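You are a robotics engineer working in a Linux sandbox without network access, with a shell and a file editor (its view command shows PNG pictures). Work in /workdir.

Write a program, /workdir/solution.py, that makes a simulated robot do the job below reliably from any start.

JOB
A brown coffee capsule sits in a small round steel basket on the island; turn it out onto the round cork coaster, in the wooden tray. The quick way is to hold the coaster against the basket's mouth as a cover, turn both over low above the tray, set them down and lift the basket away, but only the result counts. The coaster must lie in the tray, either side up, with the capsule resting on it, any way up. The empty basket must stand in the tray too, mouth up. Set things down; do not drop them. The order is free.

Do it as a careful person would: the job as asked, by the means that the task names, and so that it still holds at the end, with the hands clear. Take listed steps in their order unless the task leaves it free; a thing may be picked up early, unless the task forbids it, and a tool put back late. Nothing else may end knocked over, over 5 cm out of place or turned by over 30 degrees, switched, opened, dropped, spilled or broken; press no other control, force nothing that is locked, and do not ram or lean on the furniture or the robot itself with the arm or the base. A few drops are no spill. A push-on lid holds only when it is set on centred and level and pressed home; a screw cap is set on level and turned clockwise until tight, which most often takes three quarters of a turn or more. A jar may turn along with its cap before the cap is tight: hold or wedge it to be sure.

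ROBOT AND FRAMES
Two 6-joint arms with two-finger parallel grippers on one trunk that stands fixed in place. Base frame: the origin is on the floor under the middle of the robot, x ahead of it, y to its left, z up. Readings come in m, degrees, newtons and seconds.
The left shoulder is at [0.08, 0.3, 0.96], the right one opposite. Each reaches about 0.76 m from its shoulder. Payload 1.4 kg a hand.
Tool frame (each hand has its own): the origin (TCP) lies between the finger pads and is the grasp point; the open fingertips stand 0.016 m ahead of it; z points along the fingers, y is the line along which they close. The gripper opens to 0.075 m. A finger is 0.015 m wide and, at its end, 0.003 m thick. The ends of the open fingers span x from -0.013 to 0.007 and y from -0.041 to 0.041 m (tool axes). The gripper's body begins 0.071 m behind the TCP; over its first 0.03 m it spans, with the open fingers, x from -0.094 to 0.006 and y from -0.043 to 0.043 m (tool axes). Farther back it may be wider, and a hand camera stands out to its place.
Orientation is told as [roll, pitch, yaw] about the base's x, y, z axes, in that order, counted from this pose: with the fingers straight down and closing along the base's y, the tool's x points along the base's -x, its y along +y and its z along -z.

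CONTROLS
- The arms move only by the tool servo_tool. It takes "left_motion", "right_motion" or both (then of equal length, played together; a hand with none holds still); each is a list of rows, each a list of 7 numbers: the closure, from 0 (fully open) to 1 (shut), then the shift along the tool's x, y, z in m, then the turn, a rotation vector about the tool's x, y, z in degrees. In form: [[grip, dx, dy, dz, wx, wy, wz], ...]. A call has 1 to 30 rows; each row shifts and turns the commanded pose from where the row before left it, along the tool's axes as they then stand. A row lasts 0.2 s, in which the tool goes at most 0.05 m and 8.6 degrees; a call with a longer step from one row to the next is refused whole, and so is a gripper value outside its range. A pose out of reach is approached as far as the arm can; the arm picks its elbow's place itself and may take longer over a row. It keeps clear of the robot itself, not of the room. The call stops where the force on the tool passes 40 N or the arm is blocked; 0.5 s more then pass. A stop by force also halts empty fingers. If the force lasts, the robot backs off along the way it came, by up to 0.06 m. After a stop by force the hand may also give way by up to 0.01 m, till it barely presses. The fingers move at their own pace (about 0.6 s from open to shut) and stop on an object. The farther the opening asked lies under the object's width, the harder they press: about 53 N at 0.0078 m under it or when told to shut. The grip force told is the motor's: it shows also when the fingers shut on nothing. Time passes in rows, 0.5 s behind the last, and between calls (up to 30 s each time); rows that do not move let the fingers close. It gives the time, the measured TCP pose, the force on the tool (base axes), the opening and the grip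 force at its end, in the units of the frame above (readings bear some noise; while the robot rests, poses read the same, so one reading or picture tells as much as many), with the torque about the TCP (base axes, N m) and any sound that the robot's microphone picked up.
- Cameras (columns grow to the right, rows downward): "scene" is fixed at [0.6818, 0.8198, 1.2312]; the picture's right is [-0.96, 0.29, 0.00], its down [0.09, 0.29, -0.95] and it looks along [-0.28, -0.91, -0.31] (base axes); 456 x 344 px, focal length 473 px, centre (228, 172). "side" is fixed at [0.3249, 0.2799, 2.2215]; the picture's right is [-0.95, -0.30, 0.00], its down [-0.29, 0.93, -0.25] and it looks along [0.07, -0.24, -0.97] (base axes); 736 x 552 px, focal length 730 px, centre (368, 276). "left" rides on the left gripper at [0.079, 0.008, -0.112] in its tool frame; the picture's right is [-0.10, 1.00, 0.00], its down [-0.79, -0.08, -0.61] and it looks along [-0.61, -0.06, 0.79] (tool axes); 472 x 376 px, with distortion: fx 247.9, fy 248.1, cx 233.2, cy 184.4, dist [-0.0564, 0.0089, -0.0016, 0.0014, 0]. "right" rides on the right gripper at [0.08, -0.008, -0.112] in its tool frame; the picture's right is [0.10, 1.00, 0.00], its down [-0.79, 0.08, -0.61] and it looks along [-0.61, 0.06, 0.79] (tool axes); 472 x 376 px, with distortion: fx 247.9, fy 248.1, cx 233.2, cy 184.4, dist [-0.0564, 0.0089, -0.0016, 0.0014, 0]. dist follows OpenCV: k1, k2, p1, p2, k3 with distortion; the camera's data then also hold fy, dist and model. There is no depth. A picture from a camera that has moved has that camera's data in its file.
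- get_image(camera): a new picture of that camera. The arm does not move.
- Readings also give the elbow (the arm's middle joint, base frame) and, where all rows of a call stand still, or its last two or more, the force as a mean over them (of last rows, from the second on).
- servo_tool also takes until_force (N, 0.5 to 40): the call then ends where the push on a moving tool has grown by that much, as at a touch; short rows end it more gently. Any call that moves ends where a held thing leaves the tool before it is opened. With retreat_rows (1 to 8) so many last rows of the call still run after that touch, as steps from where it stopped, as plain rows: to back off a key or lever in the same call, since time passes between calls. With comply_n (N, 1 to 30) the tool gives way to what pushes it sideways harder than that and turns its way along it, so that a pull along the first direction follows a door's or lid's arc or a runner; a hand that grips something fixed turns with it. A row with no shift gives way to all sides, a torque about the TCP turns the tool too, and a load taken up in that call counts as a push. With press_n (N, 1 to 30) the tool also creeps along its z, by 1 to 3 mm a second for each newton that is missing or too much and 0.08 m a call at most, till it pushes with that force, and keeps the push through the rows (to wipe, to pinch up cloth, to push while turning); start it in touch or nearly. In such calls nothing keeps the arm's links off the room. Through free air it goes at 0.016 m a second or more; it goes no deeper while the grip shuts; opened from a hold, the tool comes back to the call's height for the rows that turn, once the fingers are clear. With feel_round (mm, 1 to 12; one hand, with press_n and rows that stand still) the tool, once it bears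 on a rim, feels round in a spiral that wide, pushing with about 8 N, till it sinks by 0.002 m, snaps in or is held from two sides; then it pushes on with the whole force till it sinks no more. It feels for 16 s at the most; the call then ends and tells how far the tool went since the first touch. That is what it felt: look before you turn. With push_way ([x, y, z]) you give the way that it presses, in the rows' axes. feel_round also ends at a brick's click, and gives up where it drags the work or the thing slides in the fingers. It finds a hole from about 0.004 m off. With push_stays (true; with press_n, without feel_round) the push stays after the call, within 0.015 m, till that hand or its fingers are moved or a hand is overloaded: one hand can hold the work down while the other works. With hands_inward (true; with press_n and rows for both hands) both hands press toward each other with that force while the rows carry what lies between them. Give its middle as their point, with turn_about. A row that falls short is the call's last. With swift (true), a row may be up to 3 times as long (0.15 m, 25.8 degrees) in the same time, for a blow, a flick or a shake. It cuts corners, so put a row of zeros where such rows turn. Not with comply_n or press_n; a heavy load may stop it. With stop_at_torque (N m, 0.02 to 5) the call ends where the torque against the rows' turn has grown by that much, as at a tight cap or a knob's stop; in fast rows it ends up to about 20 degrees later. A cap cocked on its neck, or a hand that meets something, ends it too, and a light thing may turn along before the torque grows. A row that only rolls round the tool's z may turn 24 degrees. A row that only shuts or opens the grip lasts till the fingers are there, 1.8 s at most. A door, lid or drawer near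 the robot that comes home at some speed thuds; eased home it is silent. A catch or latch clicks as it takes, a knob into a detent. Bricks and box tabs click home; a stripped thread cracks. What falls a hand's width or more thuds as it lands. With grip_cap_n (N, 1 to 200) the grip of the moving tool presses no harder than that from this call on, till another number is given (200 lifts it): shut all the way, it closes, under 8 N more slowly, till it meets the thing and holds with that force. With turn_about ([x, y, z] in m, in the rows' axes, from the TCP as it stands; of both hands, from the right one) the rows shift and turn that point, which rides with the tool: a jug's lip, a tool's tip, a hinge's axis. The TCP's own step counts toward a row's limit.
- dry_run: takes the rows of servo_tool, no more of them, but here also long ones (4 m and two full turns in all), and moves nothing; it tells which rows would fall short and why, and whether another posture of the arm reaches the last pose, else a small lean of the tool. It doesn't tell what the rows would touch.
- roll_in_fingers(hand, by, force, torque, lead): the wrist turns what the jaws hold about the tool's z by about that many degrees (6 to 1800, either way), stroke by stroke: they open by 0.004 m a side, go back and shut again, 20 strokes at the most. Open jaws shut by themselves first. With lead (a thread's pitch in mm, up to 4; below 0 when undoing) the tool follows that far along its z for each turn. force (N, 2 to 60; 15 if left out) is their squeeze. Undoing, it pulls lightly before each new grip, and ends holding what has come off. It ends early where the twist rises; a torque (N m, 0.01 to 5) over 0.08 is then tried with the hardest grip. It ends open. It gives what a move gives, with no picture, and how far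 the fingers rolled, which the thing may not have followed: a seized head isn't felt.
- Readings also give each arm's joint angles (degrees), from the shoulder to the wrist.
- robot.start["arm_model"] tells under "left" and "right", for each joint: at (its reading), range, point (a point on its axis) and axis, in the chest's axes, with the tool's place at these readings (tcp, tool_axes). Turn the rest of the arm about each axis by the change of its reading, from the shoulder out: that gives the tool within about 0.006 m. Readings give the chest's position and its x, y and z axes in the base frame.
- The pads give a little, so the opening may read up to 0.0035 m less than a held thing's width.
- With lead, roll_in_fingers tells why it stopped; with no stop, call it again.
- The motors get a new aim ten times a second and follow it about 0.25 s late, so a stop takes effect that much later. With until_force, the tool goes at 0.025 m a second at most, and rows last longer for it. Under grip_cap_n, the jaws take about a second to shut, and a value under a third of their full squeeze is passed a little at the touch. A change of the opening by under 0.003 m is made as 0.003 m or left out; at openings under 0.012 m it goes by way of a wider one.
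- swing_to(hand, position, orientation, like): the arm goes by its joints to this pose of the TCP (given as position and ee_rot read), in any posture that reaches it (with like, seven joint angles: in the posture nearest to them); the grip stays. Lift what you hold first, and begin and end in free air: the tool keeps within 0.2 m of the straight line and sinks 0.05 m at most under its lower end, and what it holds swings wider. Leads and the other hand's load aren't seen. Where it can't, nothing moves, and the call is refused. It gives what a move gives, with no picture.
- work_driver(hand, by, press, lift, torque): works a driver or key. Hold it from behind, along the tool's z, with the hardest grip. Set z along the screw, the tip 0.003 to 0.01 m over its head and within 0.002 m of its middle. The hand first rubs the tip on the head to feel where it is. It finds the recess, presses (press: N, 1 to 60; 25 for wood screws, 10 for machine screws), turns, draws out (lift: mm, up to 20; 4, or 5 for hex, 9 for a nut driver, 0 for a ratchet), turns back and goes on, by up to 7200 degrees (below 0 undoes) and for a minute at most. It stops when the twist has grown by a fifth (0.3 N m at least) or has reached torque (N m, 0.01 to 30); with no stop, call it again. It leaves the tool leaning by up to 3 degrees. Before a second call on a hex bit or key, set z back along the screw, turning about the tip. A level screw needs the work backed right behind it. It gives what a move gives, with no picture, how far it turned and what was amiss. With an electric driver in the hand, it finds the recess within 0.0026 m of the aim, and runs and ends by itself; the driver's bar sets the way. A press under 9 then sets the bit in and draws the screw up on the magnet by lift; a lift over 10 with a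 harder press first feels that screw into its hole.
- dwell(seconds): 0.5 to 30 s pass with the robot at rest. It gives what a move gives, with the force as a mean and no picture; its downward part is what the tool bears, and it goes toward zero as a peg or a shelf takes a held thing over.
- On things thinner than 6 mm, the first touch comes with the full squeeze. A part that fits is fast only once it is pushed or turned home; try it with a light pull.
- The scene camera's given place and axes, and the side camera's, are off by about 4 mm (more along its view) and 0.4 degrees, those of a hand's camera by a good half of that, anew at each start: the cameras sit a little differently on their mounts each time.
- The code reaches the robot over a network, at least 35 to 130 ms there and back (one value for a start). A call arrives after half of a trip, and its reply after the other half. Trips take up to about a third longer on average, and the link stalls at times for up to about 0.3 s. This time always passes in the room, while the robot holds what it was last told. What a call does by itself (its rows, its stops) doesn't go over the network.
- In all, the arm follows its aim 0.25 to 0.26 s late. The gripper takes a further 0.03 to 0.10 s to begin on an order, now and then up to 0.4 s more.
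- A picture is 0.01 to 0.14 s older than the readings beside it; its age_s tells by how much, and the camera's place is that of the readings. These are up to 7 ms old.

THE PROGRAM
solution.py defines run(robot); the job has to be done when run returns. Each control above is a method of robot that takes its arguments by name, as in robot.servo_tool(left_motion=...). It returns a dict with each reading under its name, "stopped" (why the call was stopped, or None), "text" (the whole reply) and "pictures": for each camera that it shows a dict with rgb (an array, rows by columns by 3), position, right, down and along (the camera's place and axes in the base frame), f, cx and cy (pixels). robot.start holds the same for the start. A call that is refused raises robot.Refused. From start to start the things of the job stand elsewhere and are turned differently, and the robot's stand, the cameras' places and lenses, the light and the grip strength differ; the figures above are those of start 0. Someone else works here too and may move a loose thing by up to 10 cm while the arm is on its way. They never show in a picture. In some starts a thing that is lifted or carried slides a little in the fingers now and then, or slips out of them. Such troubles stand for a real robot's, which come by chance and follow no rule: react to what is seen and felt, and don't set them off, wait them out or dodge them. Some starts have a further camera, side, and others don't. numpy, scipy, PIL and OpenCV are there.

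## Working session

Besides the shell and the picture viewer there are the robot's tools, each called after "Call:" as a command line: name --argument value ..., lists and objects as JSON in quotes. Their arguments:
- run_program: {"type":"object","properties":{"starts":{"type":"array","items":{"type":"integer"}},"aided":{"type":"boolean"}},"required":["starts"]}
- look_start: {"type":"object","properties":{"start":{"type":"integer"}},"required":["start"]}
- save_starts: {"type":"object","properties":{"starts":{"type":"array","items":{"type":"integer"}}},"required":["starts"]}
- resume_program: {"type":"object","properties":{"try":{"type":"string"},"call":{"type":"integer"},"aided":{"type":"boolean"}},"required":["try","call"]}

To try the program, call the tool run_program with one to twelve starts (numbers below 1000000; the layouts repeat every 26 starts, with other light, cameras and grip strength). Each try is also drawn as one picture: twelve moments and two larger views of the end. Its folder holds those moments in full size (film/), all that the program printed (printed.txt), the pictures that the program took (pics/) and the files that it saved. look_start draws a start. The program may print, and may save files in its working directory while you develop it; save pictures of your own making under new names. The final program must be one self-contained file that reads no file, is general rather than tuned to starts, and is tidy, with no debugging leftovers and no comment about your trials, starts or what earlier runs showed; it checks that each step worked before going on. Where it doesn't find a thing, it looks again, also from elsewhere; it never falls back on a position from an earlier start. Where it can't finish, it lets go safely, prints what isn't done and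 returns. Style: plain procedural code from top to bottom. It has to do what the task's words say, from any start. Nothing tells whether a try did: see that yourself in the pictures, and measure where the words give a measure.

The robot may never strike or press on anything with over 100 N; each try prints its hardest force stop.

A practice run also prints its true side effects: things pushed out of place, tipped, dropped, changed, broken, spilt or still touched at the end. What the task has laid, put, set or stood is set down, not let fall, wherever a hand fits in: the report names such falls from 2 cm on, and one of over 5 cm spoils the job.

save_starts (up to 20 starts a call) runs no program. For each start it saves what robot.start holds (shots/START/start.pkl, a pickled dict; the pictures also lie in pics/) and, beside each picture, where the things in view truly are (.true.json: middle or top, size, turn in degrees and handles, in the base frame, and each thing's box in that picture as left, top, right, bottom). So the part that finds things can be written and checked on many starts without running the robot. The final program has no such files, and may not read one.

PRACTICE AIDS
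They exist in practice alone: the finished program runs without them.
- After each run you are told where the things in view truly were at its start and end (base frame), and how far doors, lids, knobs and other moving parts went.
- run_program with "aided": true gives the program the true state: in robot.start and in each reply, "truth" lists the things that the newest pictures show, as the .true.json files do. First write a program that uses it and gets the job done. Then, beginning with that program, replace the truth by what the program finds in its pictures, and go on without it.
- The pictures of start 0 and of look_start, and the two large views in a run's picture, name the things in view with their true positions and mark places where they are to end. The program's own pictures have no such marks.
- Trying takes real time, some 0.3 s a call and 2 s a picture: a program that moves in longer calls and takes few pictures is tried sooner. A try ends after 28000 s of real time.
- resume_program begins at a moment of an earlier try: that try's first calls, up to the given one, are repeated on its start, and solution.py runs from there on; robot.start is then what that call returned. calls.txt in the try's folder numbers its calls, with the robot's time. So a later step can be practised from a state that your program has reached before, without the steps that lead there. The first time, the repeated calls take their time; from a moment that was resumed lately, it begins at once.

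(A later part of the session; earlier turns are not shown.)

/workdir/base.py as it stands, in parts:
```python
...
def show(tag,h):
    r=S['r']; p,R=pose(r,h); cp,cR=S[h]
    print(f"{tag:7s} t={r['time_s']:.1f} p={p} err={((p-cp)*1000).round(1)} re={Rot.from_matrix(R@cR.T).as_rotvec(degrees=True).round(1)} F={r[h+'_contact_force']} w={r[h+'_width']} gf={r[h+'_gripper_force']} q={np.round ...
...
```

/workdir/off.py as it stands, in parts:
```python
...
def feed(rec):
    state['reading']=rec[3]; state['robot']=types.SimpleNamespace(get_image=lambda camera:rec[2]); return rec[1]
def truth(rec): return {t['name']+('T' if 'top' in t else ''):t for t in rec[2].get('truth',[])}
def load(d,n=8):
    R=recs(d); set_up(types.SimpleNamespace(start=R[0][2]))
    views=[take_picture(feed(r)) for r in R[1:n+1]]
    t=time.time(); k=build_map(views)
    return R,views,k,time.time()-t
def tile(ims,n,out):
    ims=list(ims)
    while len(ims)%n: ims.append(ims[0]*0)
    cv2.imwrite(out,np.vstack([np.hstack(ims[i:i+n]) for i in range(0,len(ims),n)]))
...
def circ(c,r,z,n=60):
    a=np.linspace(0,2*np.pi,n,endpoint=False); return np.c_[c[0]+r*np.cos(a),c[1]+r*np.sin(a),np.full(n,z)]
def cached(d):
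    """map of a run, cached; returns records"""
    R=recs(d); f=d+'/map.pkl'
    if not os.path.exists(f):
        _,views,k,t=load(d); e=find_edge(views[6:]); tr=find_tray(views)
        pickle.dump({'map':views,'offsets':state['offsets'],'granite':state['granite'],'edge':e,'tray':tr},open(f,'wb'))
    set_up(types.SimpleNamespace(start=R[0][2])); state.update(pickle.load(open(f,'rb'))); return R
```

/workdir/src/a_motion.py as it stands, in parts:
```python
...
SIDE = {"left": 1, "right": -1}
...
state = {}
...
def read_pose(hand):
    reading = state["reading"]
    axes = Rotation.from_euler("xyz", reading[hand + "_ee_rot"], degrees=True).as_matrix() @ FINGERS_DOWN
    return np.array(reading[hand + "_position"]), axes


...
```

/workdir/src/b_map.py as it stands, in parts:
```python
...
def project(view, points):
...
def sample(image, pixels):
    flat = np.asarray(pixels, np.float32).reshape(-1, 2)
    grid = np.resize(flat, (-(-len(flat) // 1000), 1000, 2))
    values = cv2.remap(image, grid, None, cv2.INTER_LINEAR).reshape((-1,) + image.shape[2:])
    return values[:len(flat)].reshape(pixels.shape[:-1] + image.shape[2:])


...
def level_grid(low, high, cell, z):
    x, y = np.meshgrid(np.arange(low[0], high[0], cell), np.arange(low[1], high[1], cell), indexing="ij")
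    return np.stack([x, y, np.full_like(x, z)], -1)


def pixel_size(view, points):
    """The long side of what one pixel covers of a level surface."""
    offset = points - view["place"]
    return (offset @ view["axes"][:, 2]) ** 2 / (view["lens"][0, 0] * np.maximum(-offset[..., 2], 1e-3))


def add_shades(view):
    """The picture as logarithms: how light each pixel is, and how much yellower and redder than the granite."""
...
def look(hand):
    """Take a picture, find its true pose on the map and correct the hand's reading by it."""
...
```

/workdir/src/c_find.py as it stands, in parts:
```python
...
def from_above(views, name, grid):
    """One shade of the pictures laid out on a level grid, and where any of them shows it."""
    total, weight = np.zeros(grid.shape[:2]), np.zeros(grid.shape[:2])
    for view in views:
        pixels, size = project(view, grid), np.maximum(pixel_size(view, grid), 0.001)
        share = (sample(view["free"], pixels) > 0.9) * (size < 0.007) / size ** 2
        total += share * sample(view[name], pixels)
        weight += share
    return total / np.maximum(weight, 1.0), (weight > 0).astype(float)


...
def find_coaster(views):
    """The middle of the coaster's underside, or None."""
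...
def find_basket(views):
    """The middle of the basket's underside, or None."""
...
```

```bash
cd /workdir && cat > show.py <<'E'
# python3 show.py ncols run:idx,idx ...
import sys,pickle,cv2,numpy as np
ims=[]
for a in sys.argv[2:]:
    d,idx=a.split(':')
    for i in idx.split(','):
        r=pickle.load(open('runs/%s/p%03d.pkl'%(d,int(i)+1),'rb')); im=r[2]['pictures'][r[1]]['rgb'][:280,:,::-1].copy()
        cv2.putText(im,'%s %s %s'%(d,i,r[0]),(3,272),0,.5,(0,255,0),1); ims.append(im)
n=int(sys.argv[1])
while len(ims)%n: ims.append(ims[0]*0)
cv2.imwrite('v/t.png',np.vstack([np.hstack(ims[i:i+n]) for i in range(0,len(ims),n)]))
E
python3 show.py 4 011_start2:9,10 011_start4:9,10 011_start1:11,19,23,30,31,43 011_start5:19,29,30,34,36 011_start0:11
grep -n -B8 -A8 'D sight' runs/011_start5/log.txt | cut -c1-140 | head -22;  grep -A12 'PIC 33 ' runs/011_start1/log.txt | cut -c1-140
```

```text
95- D edge 0.0584 0.3755 0.024
96- D coaster island [ 0.378 -0.23   0.882] 0.9355 0.5486
97-FOUND coaster [ 0.3778 -0.229   0.875 ] true [0.368, -0.234, 0.878] yaw 47.0 tilt 0
98-     r t=106.8 p=[ 0.2399 -0.5212  1.037 ] lag=[ 0.  -0.9 -2.2] w=0.0747 gf=0.0 
99-     l t=111.7 p=[ 0.3776 -0.1038  1.0215] lag=[-0.2  5.3  1.8] w=0.075 gf=0.0 
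100-     l t=113.7 p=[ 0.3269 -0.202   0.9788] lag=[1.8 0.2 8.8] w=0.075 gf=0.0 
101-     l t=115.1 p=[ 0.3259 -0.2044  0.9098] lag=[ 0.8 -2.2  8.2] w=0.0445 gf=0.0 
102-  PIC 19 left 
103: D sight [ 0.0056 -0.0048  0.0065] 0.5707
104-     l t=116.3 p=[ 0.3219 -0.2021  0.8924] lag=[-3.2  0.1  2.7] w=0.0445 gf=0.0 
105-     l t=118.3 p=[ 0.352  -0.2228  0.8949] lag=[-7.7 -0.6  5.3] w=0.0445 gf=0.1 
106-     l t=119.4 p=[ 0.3526 -0.2254  0.8923] lag=[-13.3  -3.9   6.9] w=0.0445 gf=0.1 
107-     l t=120.4 p=[ 0.3535 -0.2264  0.8909] lag=[-18.3  -7.5   7.7] w=0.0445 gf=0.4 
108-     l t=121.2 p=[ 0.3534 -0.2266  0.8905] lag=[-18.4 -11.2   8.3] w=0.0445 gf=0.0 
109-     l t=122.6 p=[ 0.3392 -0.1956  0.8751] lag=[ 2.1 -0.1 -6.8] w=0.0445 gf=0.1 
110-     l t=124.2 p=[ 0.3383 -0.1927  0.9615] lag=[ 1.6  1.9 -8.9] w=0.0445 gf=0.1 
111-     l t=130.1 p=[0.2407 0.5201 1.0355] lag=[ 0.6  0.  -4.1] w=0.0445 gf=0.1 
--
119- D edge 0.0482 0.3785 0.048
120- D coaster island [ 0.382 -0.234  0.882] 0.933 0.518
121-FOUND coaster [ 0.3806 -0.2324  0.875 ] true [0.37, -0.238, 0.878] yaw 48.0 tilt 0
122-     r t=140.6 p=[ 0.2398 -0.522   1.0375] lag=[-0.1 -1.7 -1.8] w=0.0747 gf=0.2 
  PIC 33 left 
 D capsule [0.606 0.204 0.905] 0.2101
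FOUND capsule [0.5989 0.2019 0.884 ] true [0.434, 0.21, 0.901] yaw -62.0 tilt 0
     l t=191.7 p=[0.5881 0.2041 0.936 ] lag=[-3.8  0.9 -0.2] w=0.0402 gf=0.1 
     l t=192.4 p=[0.5947 0.2026 0.9372] lag=[-0.2  0.1  0.8] w=0.0402 gf=0.1 
     l t=193.3 p=[0.5939 0.2028 0.9352] lag=[ 1.2 -0.2 -0.5] w=0.0402 gf=0.2 
     l t=194.1 p=[0.5922 0.2034 0.9305] lag=[ 1.1  0.1 -6.1] w=0.0402 gf=0.1 
  PIC 34 left capsule down
SNAP capsule down w 0.0402 true [0.434, 0.21, 0.901] yaw -62.0 tilt 0
     l t=196.3 p=[0.5921 0.2028 0.93  ] lag=[ 1.  -0.5 -6.6] w=0.0443 gf=0.1 
     l t=197.3 p=[0.5905 0.2031 0.9715] lag=[-0.6 -0.2  1.5] w=0.0443 gf=0.0 
     l t=198.2 p=[0.556  0.2101 0.9771] lag=[ -1.3   0.6 -12.5] w=0.0443 gf=0.0 
     l t=199.7 p=[0.5556 0.2099 0.9767] lag=[ -1.7   0.4 -12.9] w=0.0751 gf=0.0 
```

View /workdir/v/t.png

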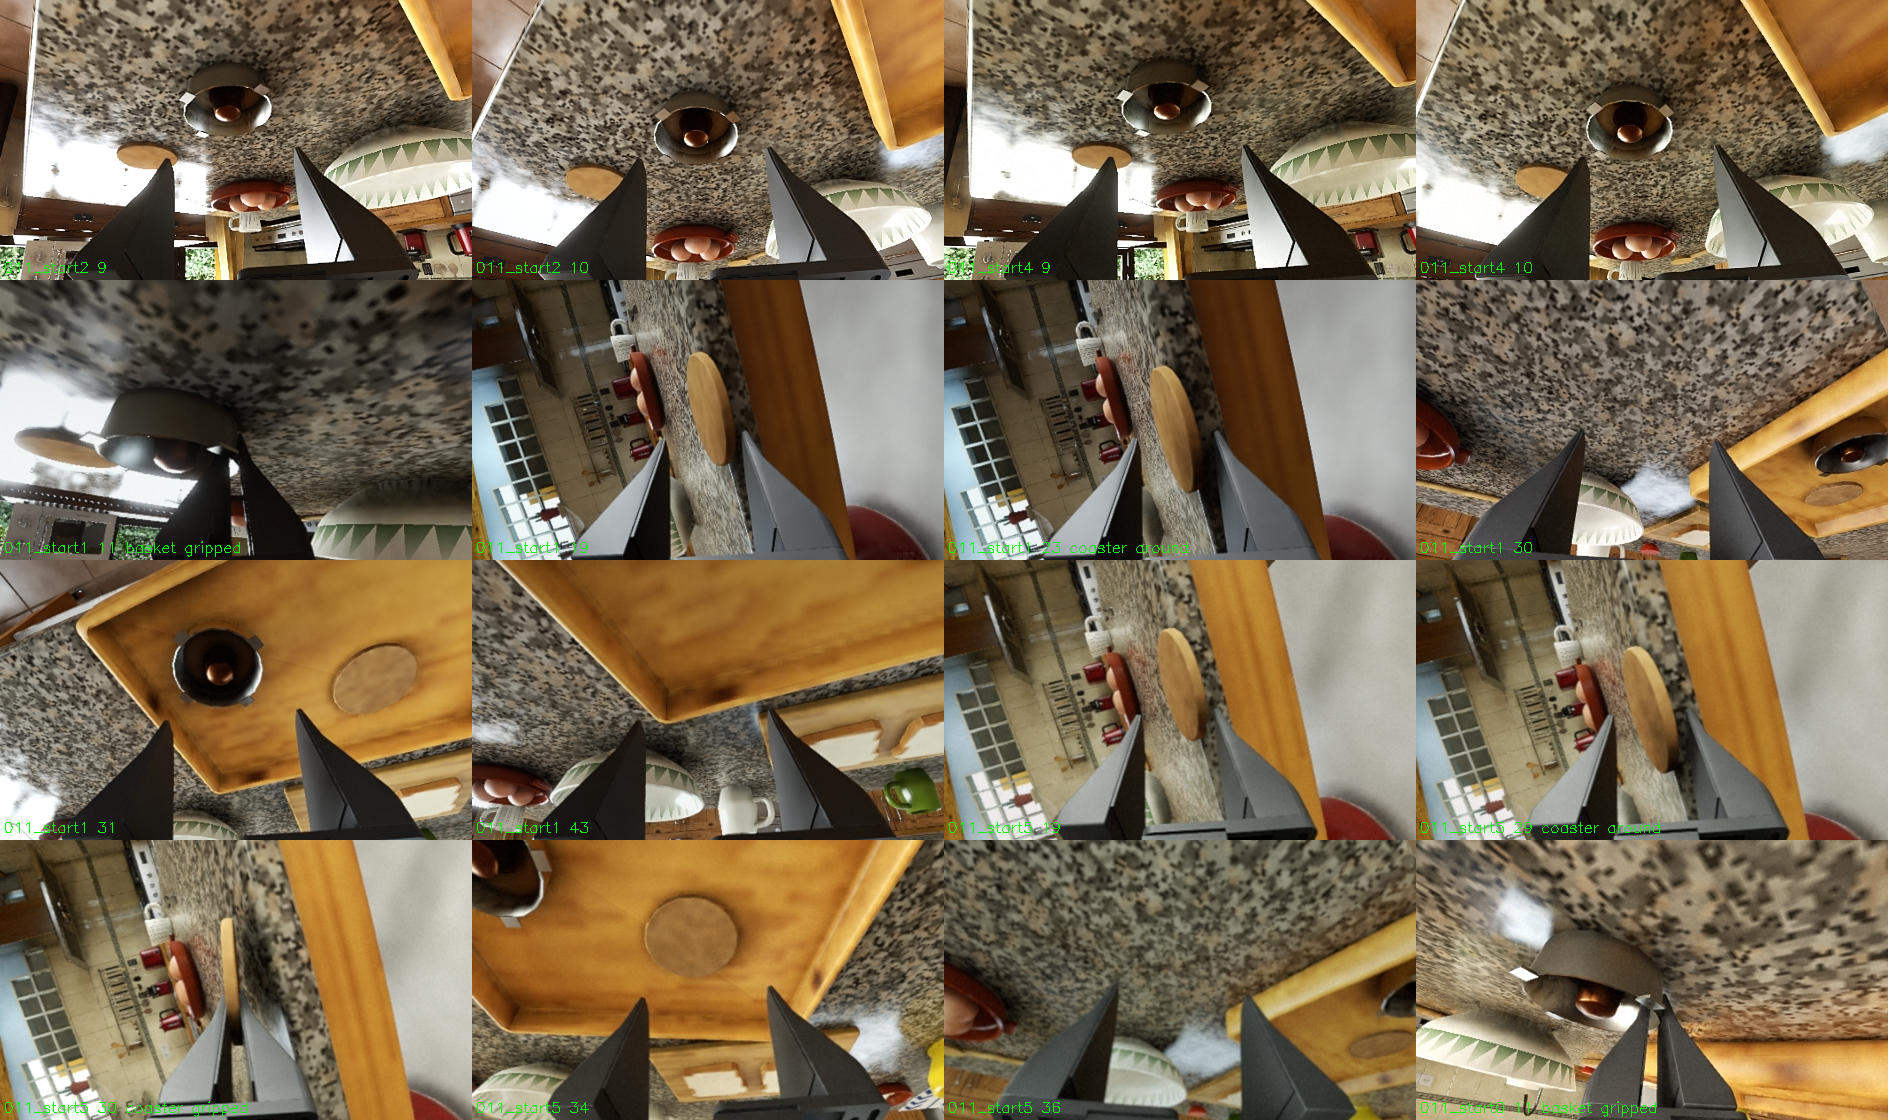

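```bash
cd /workdir && cat > ds.py <<'E'
# dataset: every look (untagged picture) of the given runs, localised, with the truth brought into the map's frame
exec(open('off.py').read())
NAMES={'basket':'moka basket','coaster':'cork coaster','capsule':'coffee capsule'}
def build(d):
    f=d+'/ds.pkl'
    if os.path.exists(f): return pickle.load(open(f,'rb'))
    R=cached(d); T=truth(R[0]); V=state['map']
    A=np.array([state['tray'][0],find_coaster(V),find_basket(V)])[:,:2]; B=np.array([T[n]['centre'] for n in('wooden tray','cork coaster','moka basket')])[:,:2]
    a,b=A-A.mean(0),B-B.mean(0); z=((a[:,0]+1j*a[:,1])*(b[:,0]-1j*b[:,1])).sum()/(b**2).sum()
    def tomap(p): w=z*complex(*(np.array(p[:2])-B.mean(0))); return np.array([w.real+A.mean(0)[0],w.imag+A.mean(0)[1],p[2]])
    out=[]
    for i,r in enumerate(R):
        if i<9 or r[0] or r[1] not in SIDE: continue
        feed(r)
        if abs(read_pose(r[1])[1][2,2])<.5 or read_pose(r[1])[0][2]<.93: continue
        v=look(r[1]); t=truth(r)
        keep={k:v[k] for k in('hand','rgb','lens','dist','place','axes','free','matched')}; keep['free']=keep['free'].astype(np.uint8)
        out.append((i,keep,{k:(tomap(t[n]['centre']),t[n]['tilt']) for k,n in NAMES.items() if n in t},tomap(t['wooden tray']['centre']) if 'wooden tray' in t else None))
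    res={'views':out,'edge':state['edge'],'tray':state['tray'],'granite':state['granite'],'scale':abs(z),'rot':np.degrees(np.angle(z)),'edge_true':[tomap([T['moka basket']['centre'][0]-.15,y,0]) for y in(-.4,0)],
         'start':{k:(tomap(T[n]['centre']),0) for k,n in NAMES.items()}}
    pickle.dump(res,open(f,'wb')); return res
def each(pat):
    for d in sorted(sum([glob.glob('runs/'+p) for p in pat.split()],[])):
        D=build(d); state.update(edge=D['edge'],tray=D['tray'],granite=D['granite'],at={})
        for i,v,t,tr in D['views']:
            v['free']=v['free'].astype(np.float32); add_shades(v); state['at']={}
            yield d[5:],i,v,t,D
def shown(v,p,r=.03):
    px=project(v,circ(p,r,p[2]+.01,12)); return (sample(v['free'],px)>.9).mean()
if __name__=='__main__':
    for d in sys.argv[1:]: D=build(d); print(d,len(D['views']),'scale %.3f rot %.1f'%(D['scale'],D['rot']))
E
python3 ds.py runs/010_* runs/011_*
cat > t11.py <<'E'
__name__='x'; exec(open('ds.py').read())
ims=[]
for d,i,v,t,D in each('010_* 011_*'):
    if 'capsule' in t and shown(v,t['capsule'][0],.015)==1 and pixel_size(v,t['capsule'][0])<.002:
        c=t['capsule'][0]; G=level_grid(c-.05,c+.0499,.001,c[2]+.013); px=project(v,G)
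        g=lambda a,lo,hi:cv2.applyColorMap(np.clip((sample(a,px)-lo)/(hi-lo)*255,0,255).astype(np.uint8),cv2.COLORMAP_TURBO)
        a=sample(v['rgb'],px)[...,::-1].copy(); cv2.putText(a,d[-2:]+':%d'%i,(0,10),0,.35,(0,255,0))
        ims.append(np.vstack([a,g(v['rust'],-.2,.6),g(v['red'],0,1),g(v['glow'],1.5,3.6)]))
print(len(ims)); tile(ims[::max(1,len(ims)//36)][:36],18,'v/t.png')
E
python3 t11.py
```

```text
runs/010_start13 16 scale 1.001 rot -0.8
runs/011_start0 16 scale 1.010 rot -0.5
runs/011_start1 25 scale 1.011 rot 0.1
runs/011_start2 10 scale 1.006 rot 0.8
runs/011_start3 12 scale 1.006 rot 0.6
runs/011_start4 20 scale 1.007 rot 2.1
runs/011_start5 14 scale 1.008 rot 0.7
46
```

View /workdir/v/t.png

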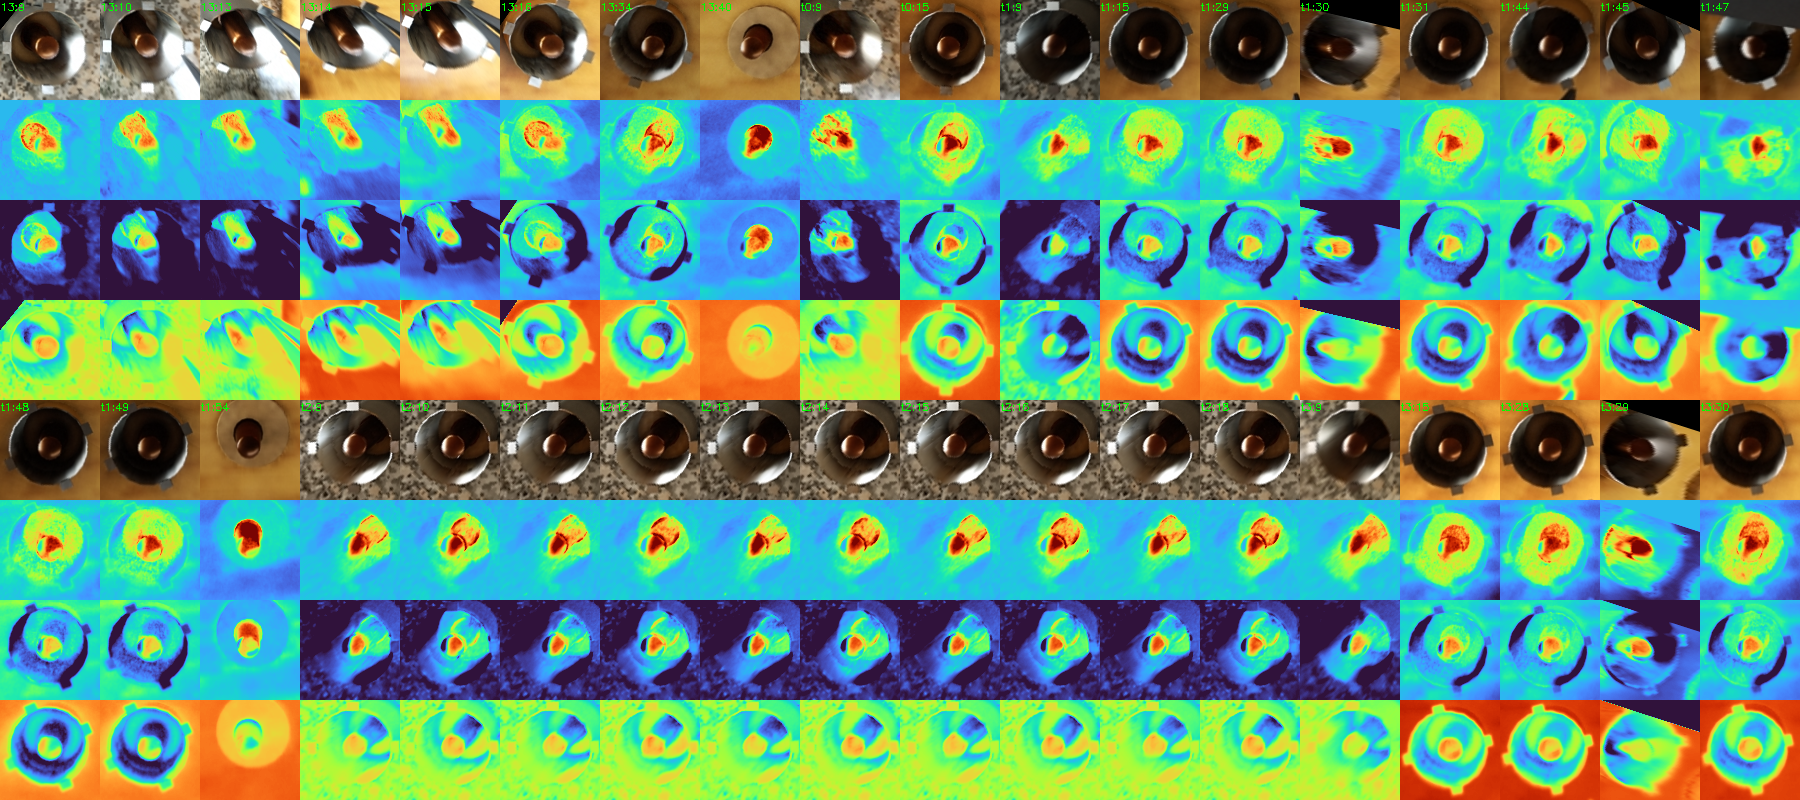

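```bash
cd /workdir; ls; cat b.sh; wc -l src/*.py; cat src/a_motion.py
```

```text
b.sh
base.py
cam.py
ds.py
e1.py
e2.py
e3.py
e4.py
e5.py
kin.py
mk.py
mont.py
off.py
pics
r.py
runs
shots
show.py
solution.py
src
start0
summ.py
t1.py
t10.py
t11.py
t2.py
t3.py
t4.py
t5.py
t6.py
t7.py
t8.py
t9.py
tile.py
truepose.py
v
z.py
cat src/[a-y]_*.py src/zdbg.py > solution.py; python3 -m pyflakes solution.py 2>/dev/null; python3 -c "import ast;ast.parse(open('solution.py').read())"
  251 src/a_motion.py
  180 src/b_map.py
  208 src/c_find.py
  350 src/d_steps.py
   17 src/dbg.py
   27 src/zdbg.py
 1033 total
import cv2
import numpy as np
from scipy.optimize import least_squares
from scipy.spatial.transform import Rotation

# Sizes of the furniture and the things (m).
TOP = 0.875
TRAY_OUTER, TRAY_INNER = np.array([0.135, 0.18]), np.array([0.12, 0.165])
TRAY_FLOOR, TRAY_RIM = TOP + 0.009, TOP + 0.04
COASTER_R, COASTER_H = 0.042, 0.007
BASKET_R, BASKET_H, BASKET_FLOOR, BASKET_SLOPE = 0.039, 0.027, 0.004, 8.0
CAPSULE_R, CAPSULE_TOP_R, CAPSULE_H = 0.015, 0.0115, 0.026

# The grippers.
OPENING, TIP = 0.075, np.array([-0.003, 0.0, 0.016])
HOVER = TOP + 0.095
FINGERS_DOWN = np.diag([-1.0, 1.0, -1.0])
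UP, LEVEL = np.eye(3)[2], np.eye(3)[:2]
SIDE = {"left": 1, "right": -1}

# The part of the island that the arms can work on, and how far the readings may be off.
WORK_LOW, WORK_HIGH = np.array([0.25, -0.5]), np.array([0.72, 0.55])
JOINT_SPREAD = np.radians([0.6, 0.6, 0.6, 1.8, 1.8, 1.8])
POSE_SPREAD = np.array([0.0025, 0.0025, 0.0025, 0.008, 0.008, 0.008])

CELL = 0.002

state = {}


# ---------------------------------------------------------------- geometry

def norm(v):
    return float(np.linalg.norm(v))


def heading(degrees):
    a = np.radians(degrees)
    return np.array([np.cos(a), np.sin(a), 0.0])


def bearing(v):
    return float(np.degrees(np.arctan2(v[1], v[0])))


def apart(a, b):
    return norm((a - b)[:2])


def at_height(p, z):
    return np.array([p[0], p[1], z])


def turn(rotvec):
    return Rotation.from_rotvec(rotvec).as_matrix()


def rotvec(matrix):
    return Rotation.from_matrix(matrix).as_rotvec()


def attitude(azimuth, lean, spin=0.0):
    """Tool axes with the fingers leaning from straight down toward an azimuth, then spun about themselves."""
    return (Rotation.from_euler("ZY", [azimuth, -lean], degrees=True).as_matrix()
            @ FINGERS_DOWN @ turn(np.radians(spin) * UP))


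# ---------------------------------------------------------------- arm model

def forward(hand, angles):
    """Tool place, tool axes and Jacobian at these joint angles (radians)."""
    arm = state["arms"][hand]
    rot, shift, axes, points = np.eye(3), state["chest"].copy(), [], []
    for axis, point, change in zip(arm["axis"], arm["point"], angles - arm["at"]):
        axes.append(rot @ axis)
        points.append(shift + rot @ point)
        step = cv2.Rodrigues(axis * change)[0]
        shift, rot = shift + rot @ (point - step @ point), rot @ step
    place, axes = shift + rot @ arm["tcp"], np.array(axes)
    return place, rot @ arm["tool"], np.hstack([np.cross(axes, place - np.array(points)), 0.2 * axes]).T


def solve_arm(hand, place, axes):
    """Joint angles for a read pose, and whether they reach it with some room to spare."""
    arm = state["arms"][hand]
    angles = np.radians([0.0, 30.0, 90.0, 20.0, 90.0, 0.0])
    angles[0] = np.radians(azimuth_from(hand, place)) * arm["axis"][0][2]
    for _ in range(40):
        p, r, jac = forward(hand, angles)
        error = np.r_[place - p, 0.2 * rotvec(axes @ r.T)]
        if norm(error) < 2e-4:
            return angles, True
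        step = np.linalg.solve(jac.T @ jac + 1e-4 * np.eye(6), jac.T @ error)
        angles = np.clip(angles + step * min(1.0, 0.5 / max(norm(step), 1e-9)), arm["low"], arm["high"])
    return angles, False


def azimuth_from(hand, place):
    return bearing(place - state["chest"] - state["arms"][hand]["point"][0])


def expected_error(hand, jacobian):
    """How far the joints' offsets put the tool from its reading: a shift and a turn about the TCP."""
    return jacobian @ state["offsets"][hand] / [1, 1, 1, 0.2, 0.2, 0.2]


def error_at(hand, angles):
    return expected_error(hand, forward(hand, angles)[2]) + state["rest"][hand]


def plan(hand, place, axes):
    """The joint angles and the read pose that bring the tool to a true pose, or None if it is out of reach."""
    error = error_at(hand, solve_arm(hand, place, axes)[0])
    pose = place - error[:3], turn(-error[3:]) @ axes
    angles, reached = solve_arm(hand, *pose)
    return (angles, pose) if reached else None


def reachable(hand, places, axes):
    return all(plan(hand, place, axes) is not None for place in places)


def set_up(robot):
    start = robot.start
    state.clear()
    state.update(robot=robot, reading=start, chest=np.array(start["chest position"]), arms={}, aim={}, grip={},
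                 offsets={}, rest={}, granite={}, map=[], at={})
    for hand in SIDE:
        model = start["arm_model"][hand]
        used = [i for i, axis in enumerate(model["axis"]) if norm(axis) > 0.5]
        limits = np.array(model["range"])[used] + [2.0, -2.0]
        limits[2, 0] = 15.0
        state["arms"][hand] = {
            "axis": [np.array(model["axis"][i]) / norm(model["axis"][i]) for i in used],
            "point": np.array(model["point"])[used], "at": np.radians(model["at"])[used], "used": used,
            "low": np.radians(limits[:, 0]), "high": np.radians(limits[:, 1]),
            "tcp": np.array(model["tcp"]), "tool": Rotation.from_matrix(np.array(model["tool_axes"]).T).as_matrix()}
        state["aim"][hand], state["grip"][hand] = read_pose(hand), 0.0
        state["offsets"][hand], state["rest"][hand], state["granite"][hand] = np.zeros(6), np.zeros(6), np.zeros(2)


# ---------------------------------------------------------------- motion

def read_pose(hand):
    reading = state["reading"]
    axes = Rotation.from_euler("xyz", reading[hand + "_ee_rot"], degrees=True).as_matrix() @ FINGERS_DOWN
    return np.array(reading[hand + "_position"]), axes


def joint_angles(hand):
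    return np.radians(state["reading"][hand + "_joint angles"])[state["arms"][hand]["used"]]


def width(hand):
    return state["reading"][hand + "_width"]


def corrected(hand, pose):
    error = error_at(hand, joint_angles(hand))
    return pose[0] + error[:3], turn(error[3:]) @ pose[1]


def true_pose(hand):
    return corrected(hand, read_pose(hand))


def true_aim(hand):
    return corrected(hand, state["aim"][hand])


def play(hand, poses, grips=None, **options):
    """Send the hand through read poses, one a row. False if it was stopped or fell short."""
    grips = [state["grip"][hand]] * len(poses) if grips is None else grips
    for first in range(0, len(poses), 30):
        place, axes = state["aim"][hand]
        rows = []
        for (p, r), grip in zip(poses[first:first + 30], grips[first:first + 30]):
            rows.append([float(v) for v in (grip, *(axes.T @ (p - place)), *np.degrees(rotvec(axes.T @ r)))])
            place, axes = p, r
        state["reading"] = state["robot"].servo_tool(**{hand + "_motion": rows}, **options)
        state["aim"][hand], state["grip"][hand] = (place, axes), rows[-1][0]
        DEBUG_move(hand)
        if state["reading"]["stopped"] or norm(read_pose(hand)[0] - place) > 0.035:
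            state["aim"][hand] = read_pose(hand)
            return False
    return True


def glide(hand, place, axes, step=0.02, opening=None, **options):
    """Straight line to a read pose; the fingers go to an opening meanwhile."""
    p0, r0 = state["aim"][hand]
    swing = rotvec(axes @ r0.T)
    count = max(1, np.ceil(norm(place - p0) / step), np.ceil(np.degrees(norm(swing)) / min(7.0, 400 * step)))
    shares = np.linspace(0, 1, int(count) + 1)[1:]
    first = state["grip"][hand]
    last = first if opening is None else np.clip(1 - opening / OPENING, 0, 1)
    return play(hand, [(p0 + (place - p0) * t, turn(swing * t) @ r0) for t in shares],
                list(np.clip(first + (last - first) * shares, 0, 1)), **options)


def move(hand, place, axes, **options):
    """Straight line to a true pose."""
    goal = plan(hand, place, axes)
    return goal is not None and glide(hand, *goal[1], **options)


def nudge(hand, shift, **options):
    place, axes = state["aim"][hand]
    return glide(hand, place + shift, axes, **options)


def set_opening(hand, opening, **options):
    return nudge(hand, np.zeros(3), opening=opening, **options)


def settle(hand, place, within=0.0015):
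    """Take up the lag of the soft joints till the tool stands at a true place."""
    for _ in range(3):
        lag = place - true_pose(hand)[0]
        if norm(lag) < within:
            break
        lead = true_aim(hand)[0] - place
        nudge(hand, np.clip(lead + 0.8 * lag, -0.012, 0.012) - lead, step=0.006)
    return norm(place - true_pose(hand)[0]) < 0.005


def touch_down(hand, expected):
    """Lower the tool in small steps till it no longer follows. False if it meets nothing near the expected height."""
    heights = [read_pose(hand)[0][2]]
    while true_pose(hand)[0][2] > expected - 0.015 and nudge(hand, -0.003 * UP):
        heights.append(read_pose(hand)[0][2])
        lead = heights[-1] - state["aim"][hand][0][2]
        if len(heights) > 2 and (heights[-3] - heights[-1] < 0.0015 and lead > 0.008 or lead > 0.018):
            return nudge(hand, (lead - 0.003) * UP)
    return False


def travel(hand, place, axes):
    """Free move by the joints, for a hand that is clear above the things."""
    state["rest"][hand] = np.zeros(6)
    goal = plan(hand, place, axes)
    if goal is None:
        return False
    now, floor = joint_angles(hand), min(read_pose(hand)[0][2], goal[1][0][2])
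    path = [forward(hand, now + (goal[0] - now) * t)[:2] for t in np.linspace(0, 1, 151)[1:-1]]
    path = [(at_height(p, max(p[2], floor)), r) for p, r in path] + [goal[1]]
    poses = [state["aim"][hand]]
    for pose, following in zip(path, path[1:]):
        if norm(following[0] - poses[-1][0]) > 0.04 or np.degrees(norm(rotvec(following[1] @ poses[-1][1].T))) > 7.5:
            poses.append(pose)
    return play(hand, poses[1:] + path[-1:])
```

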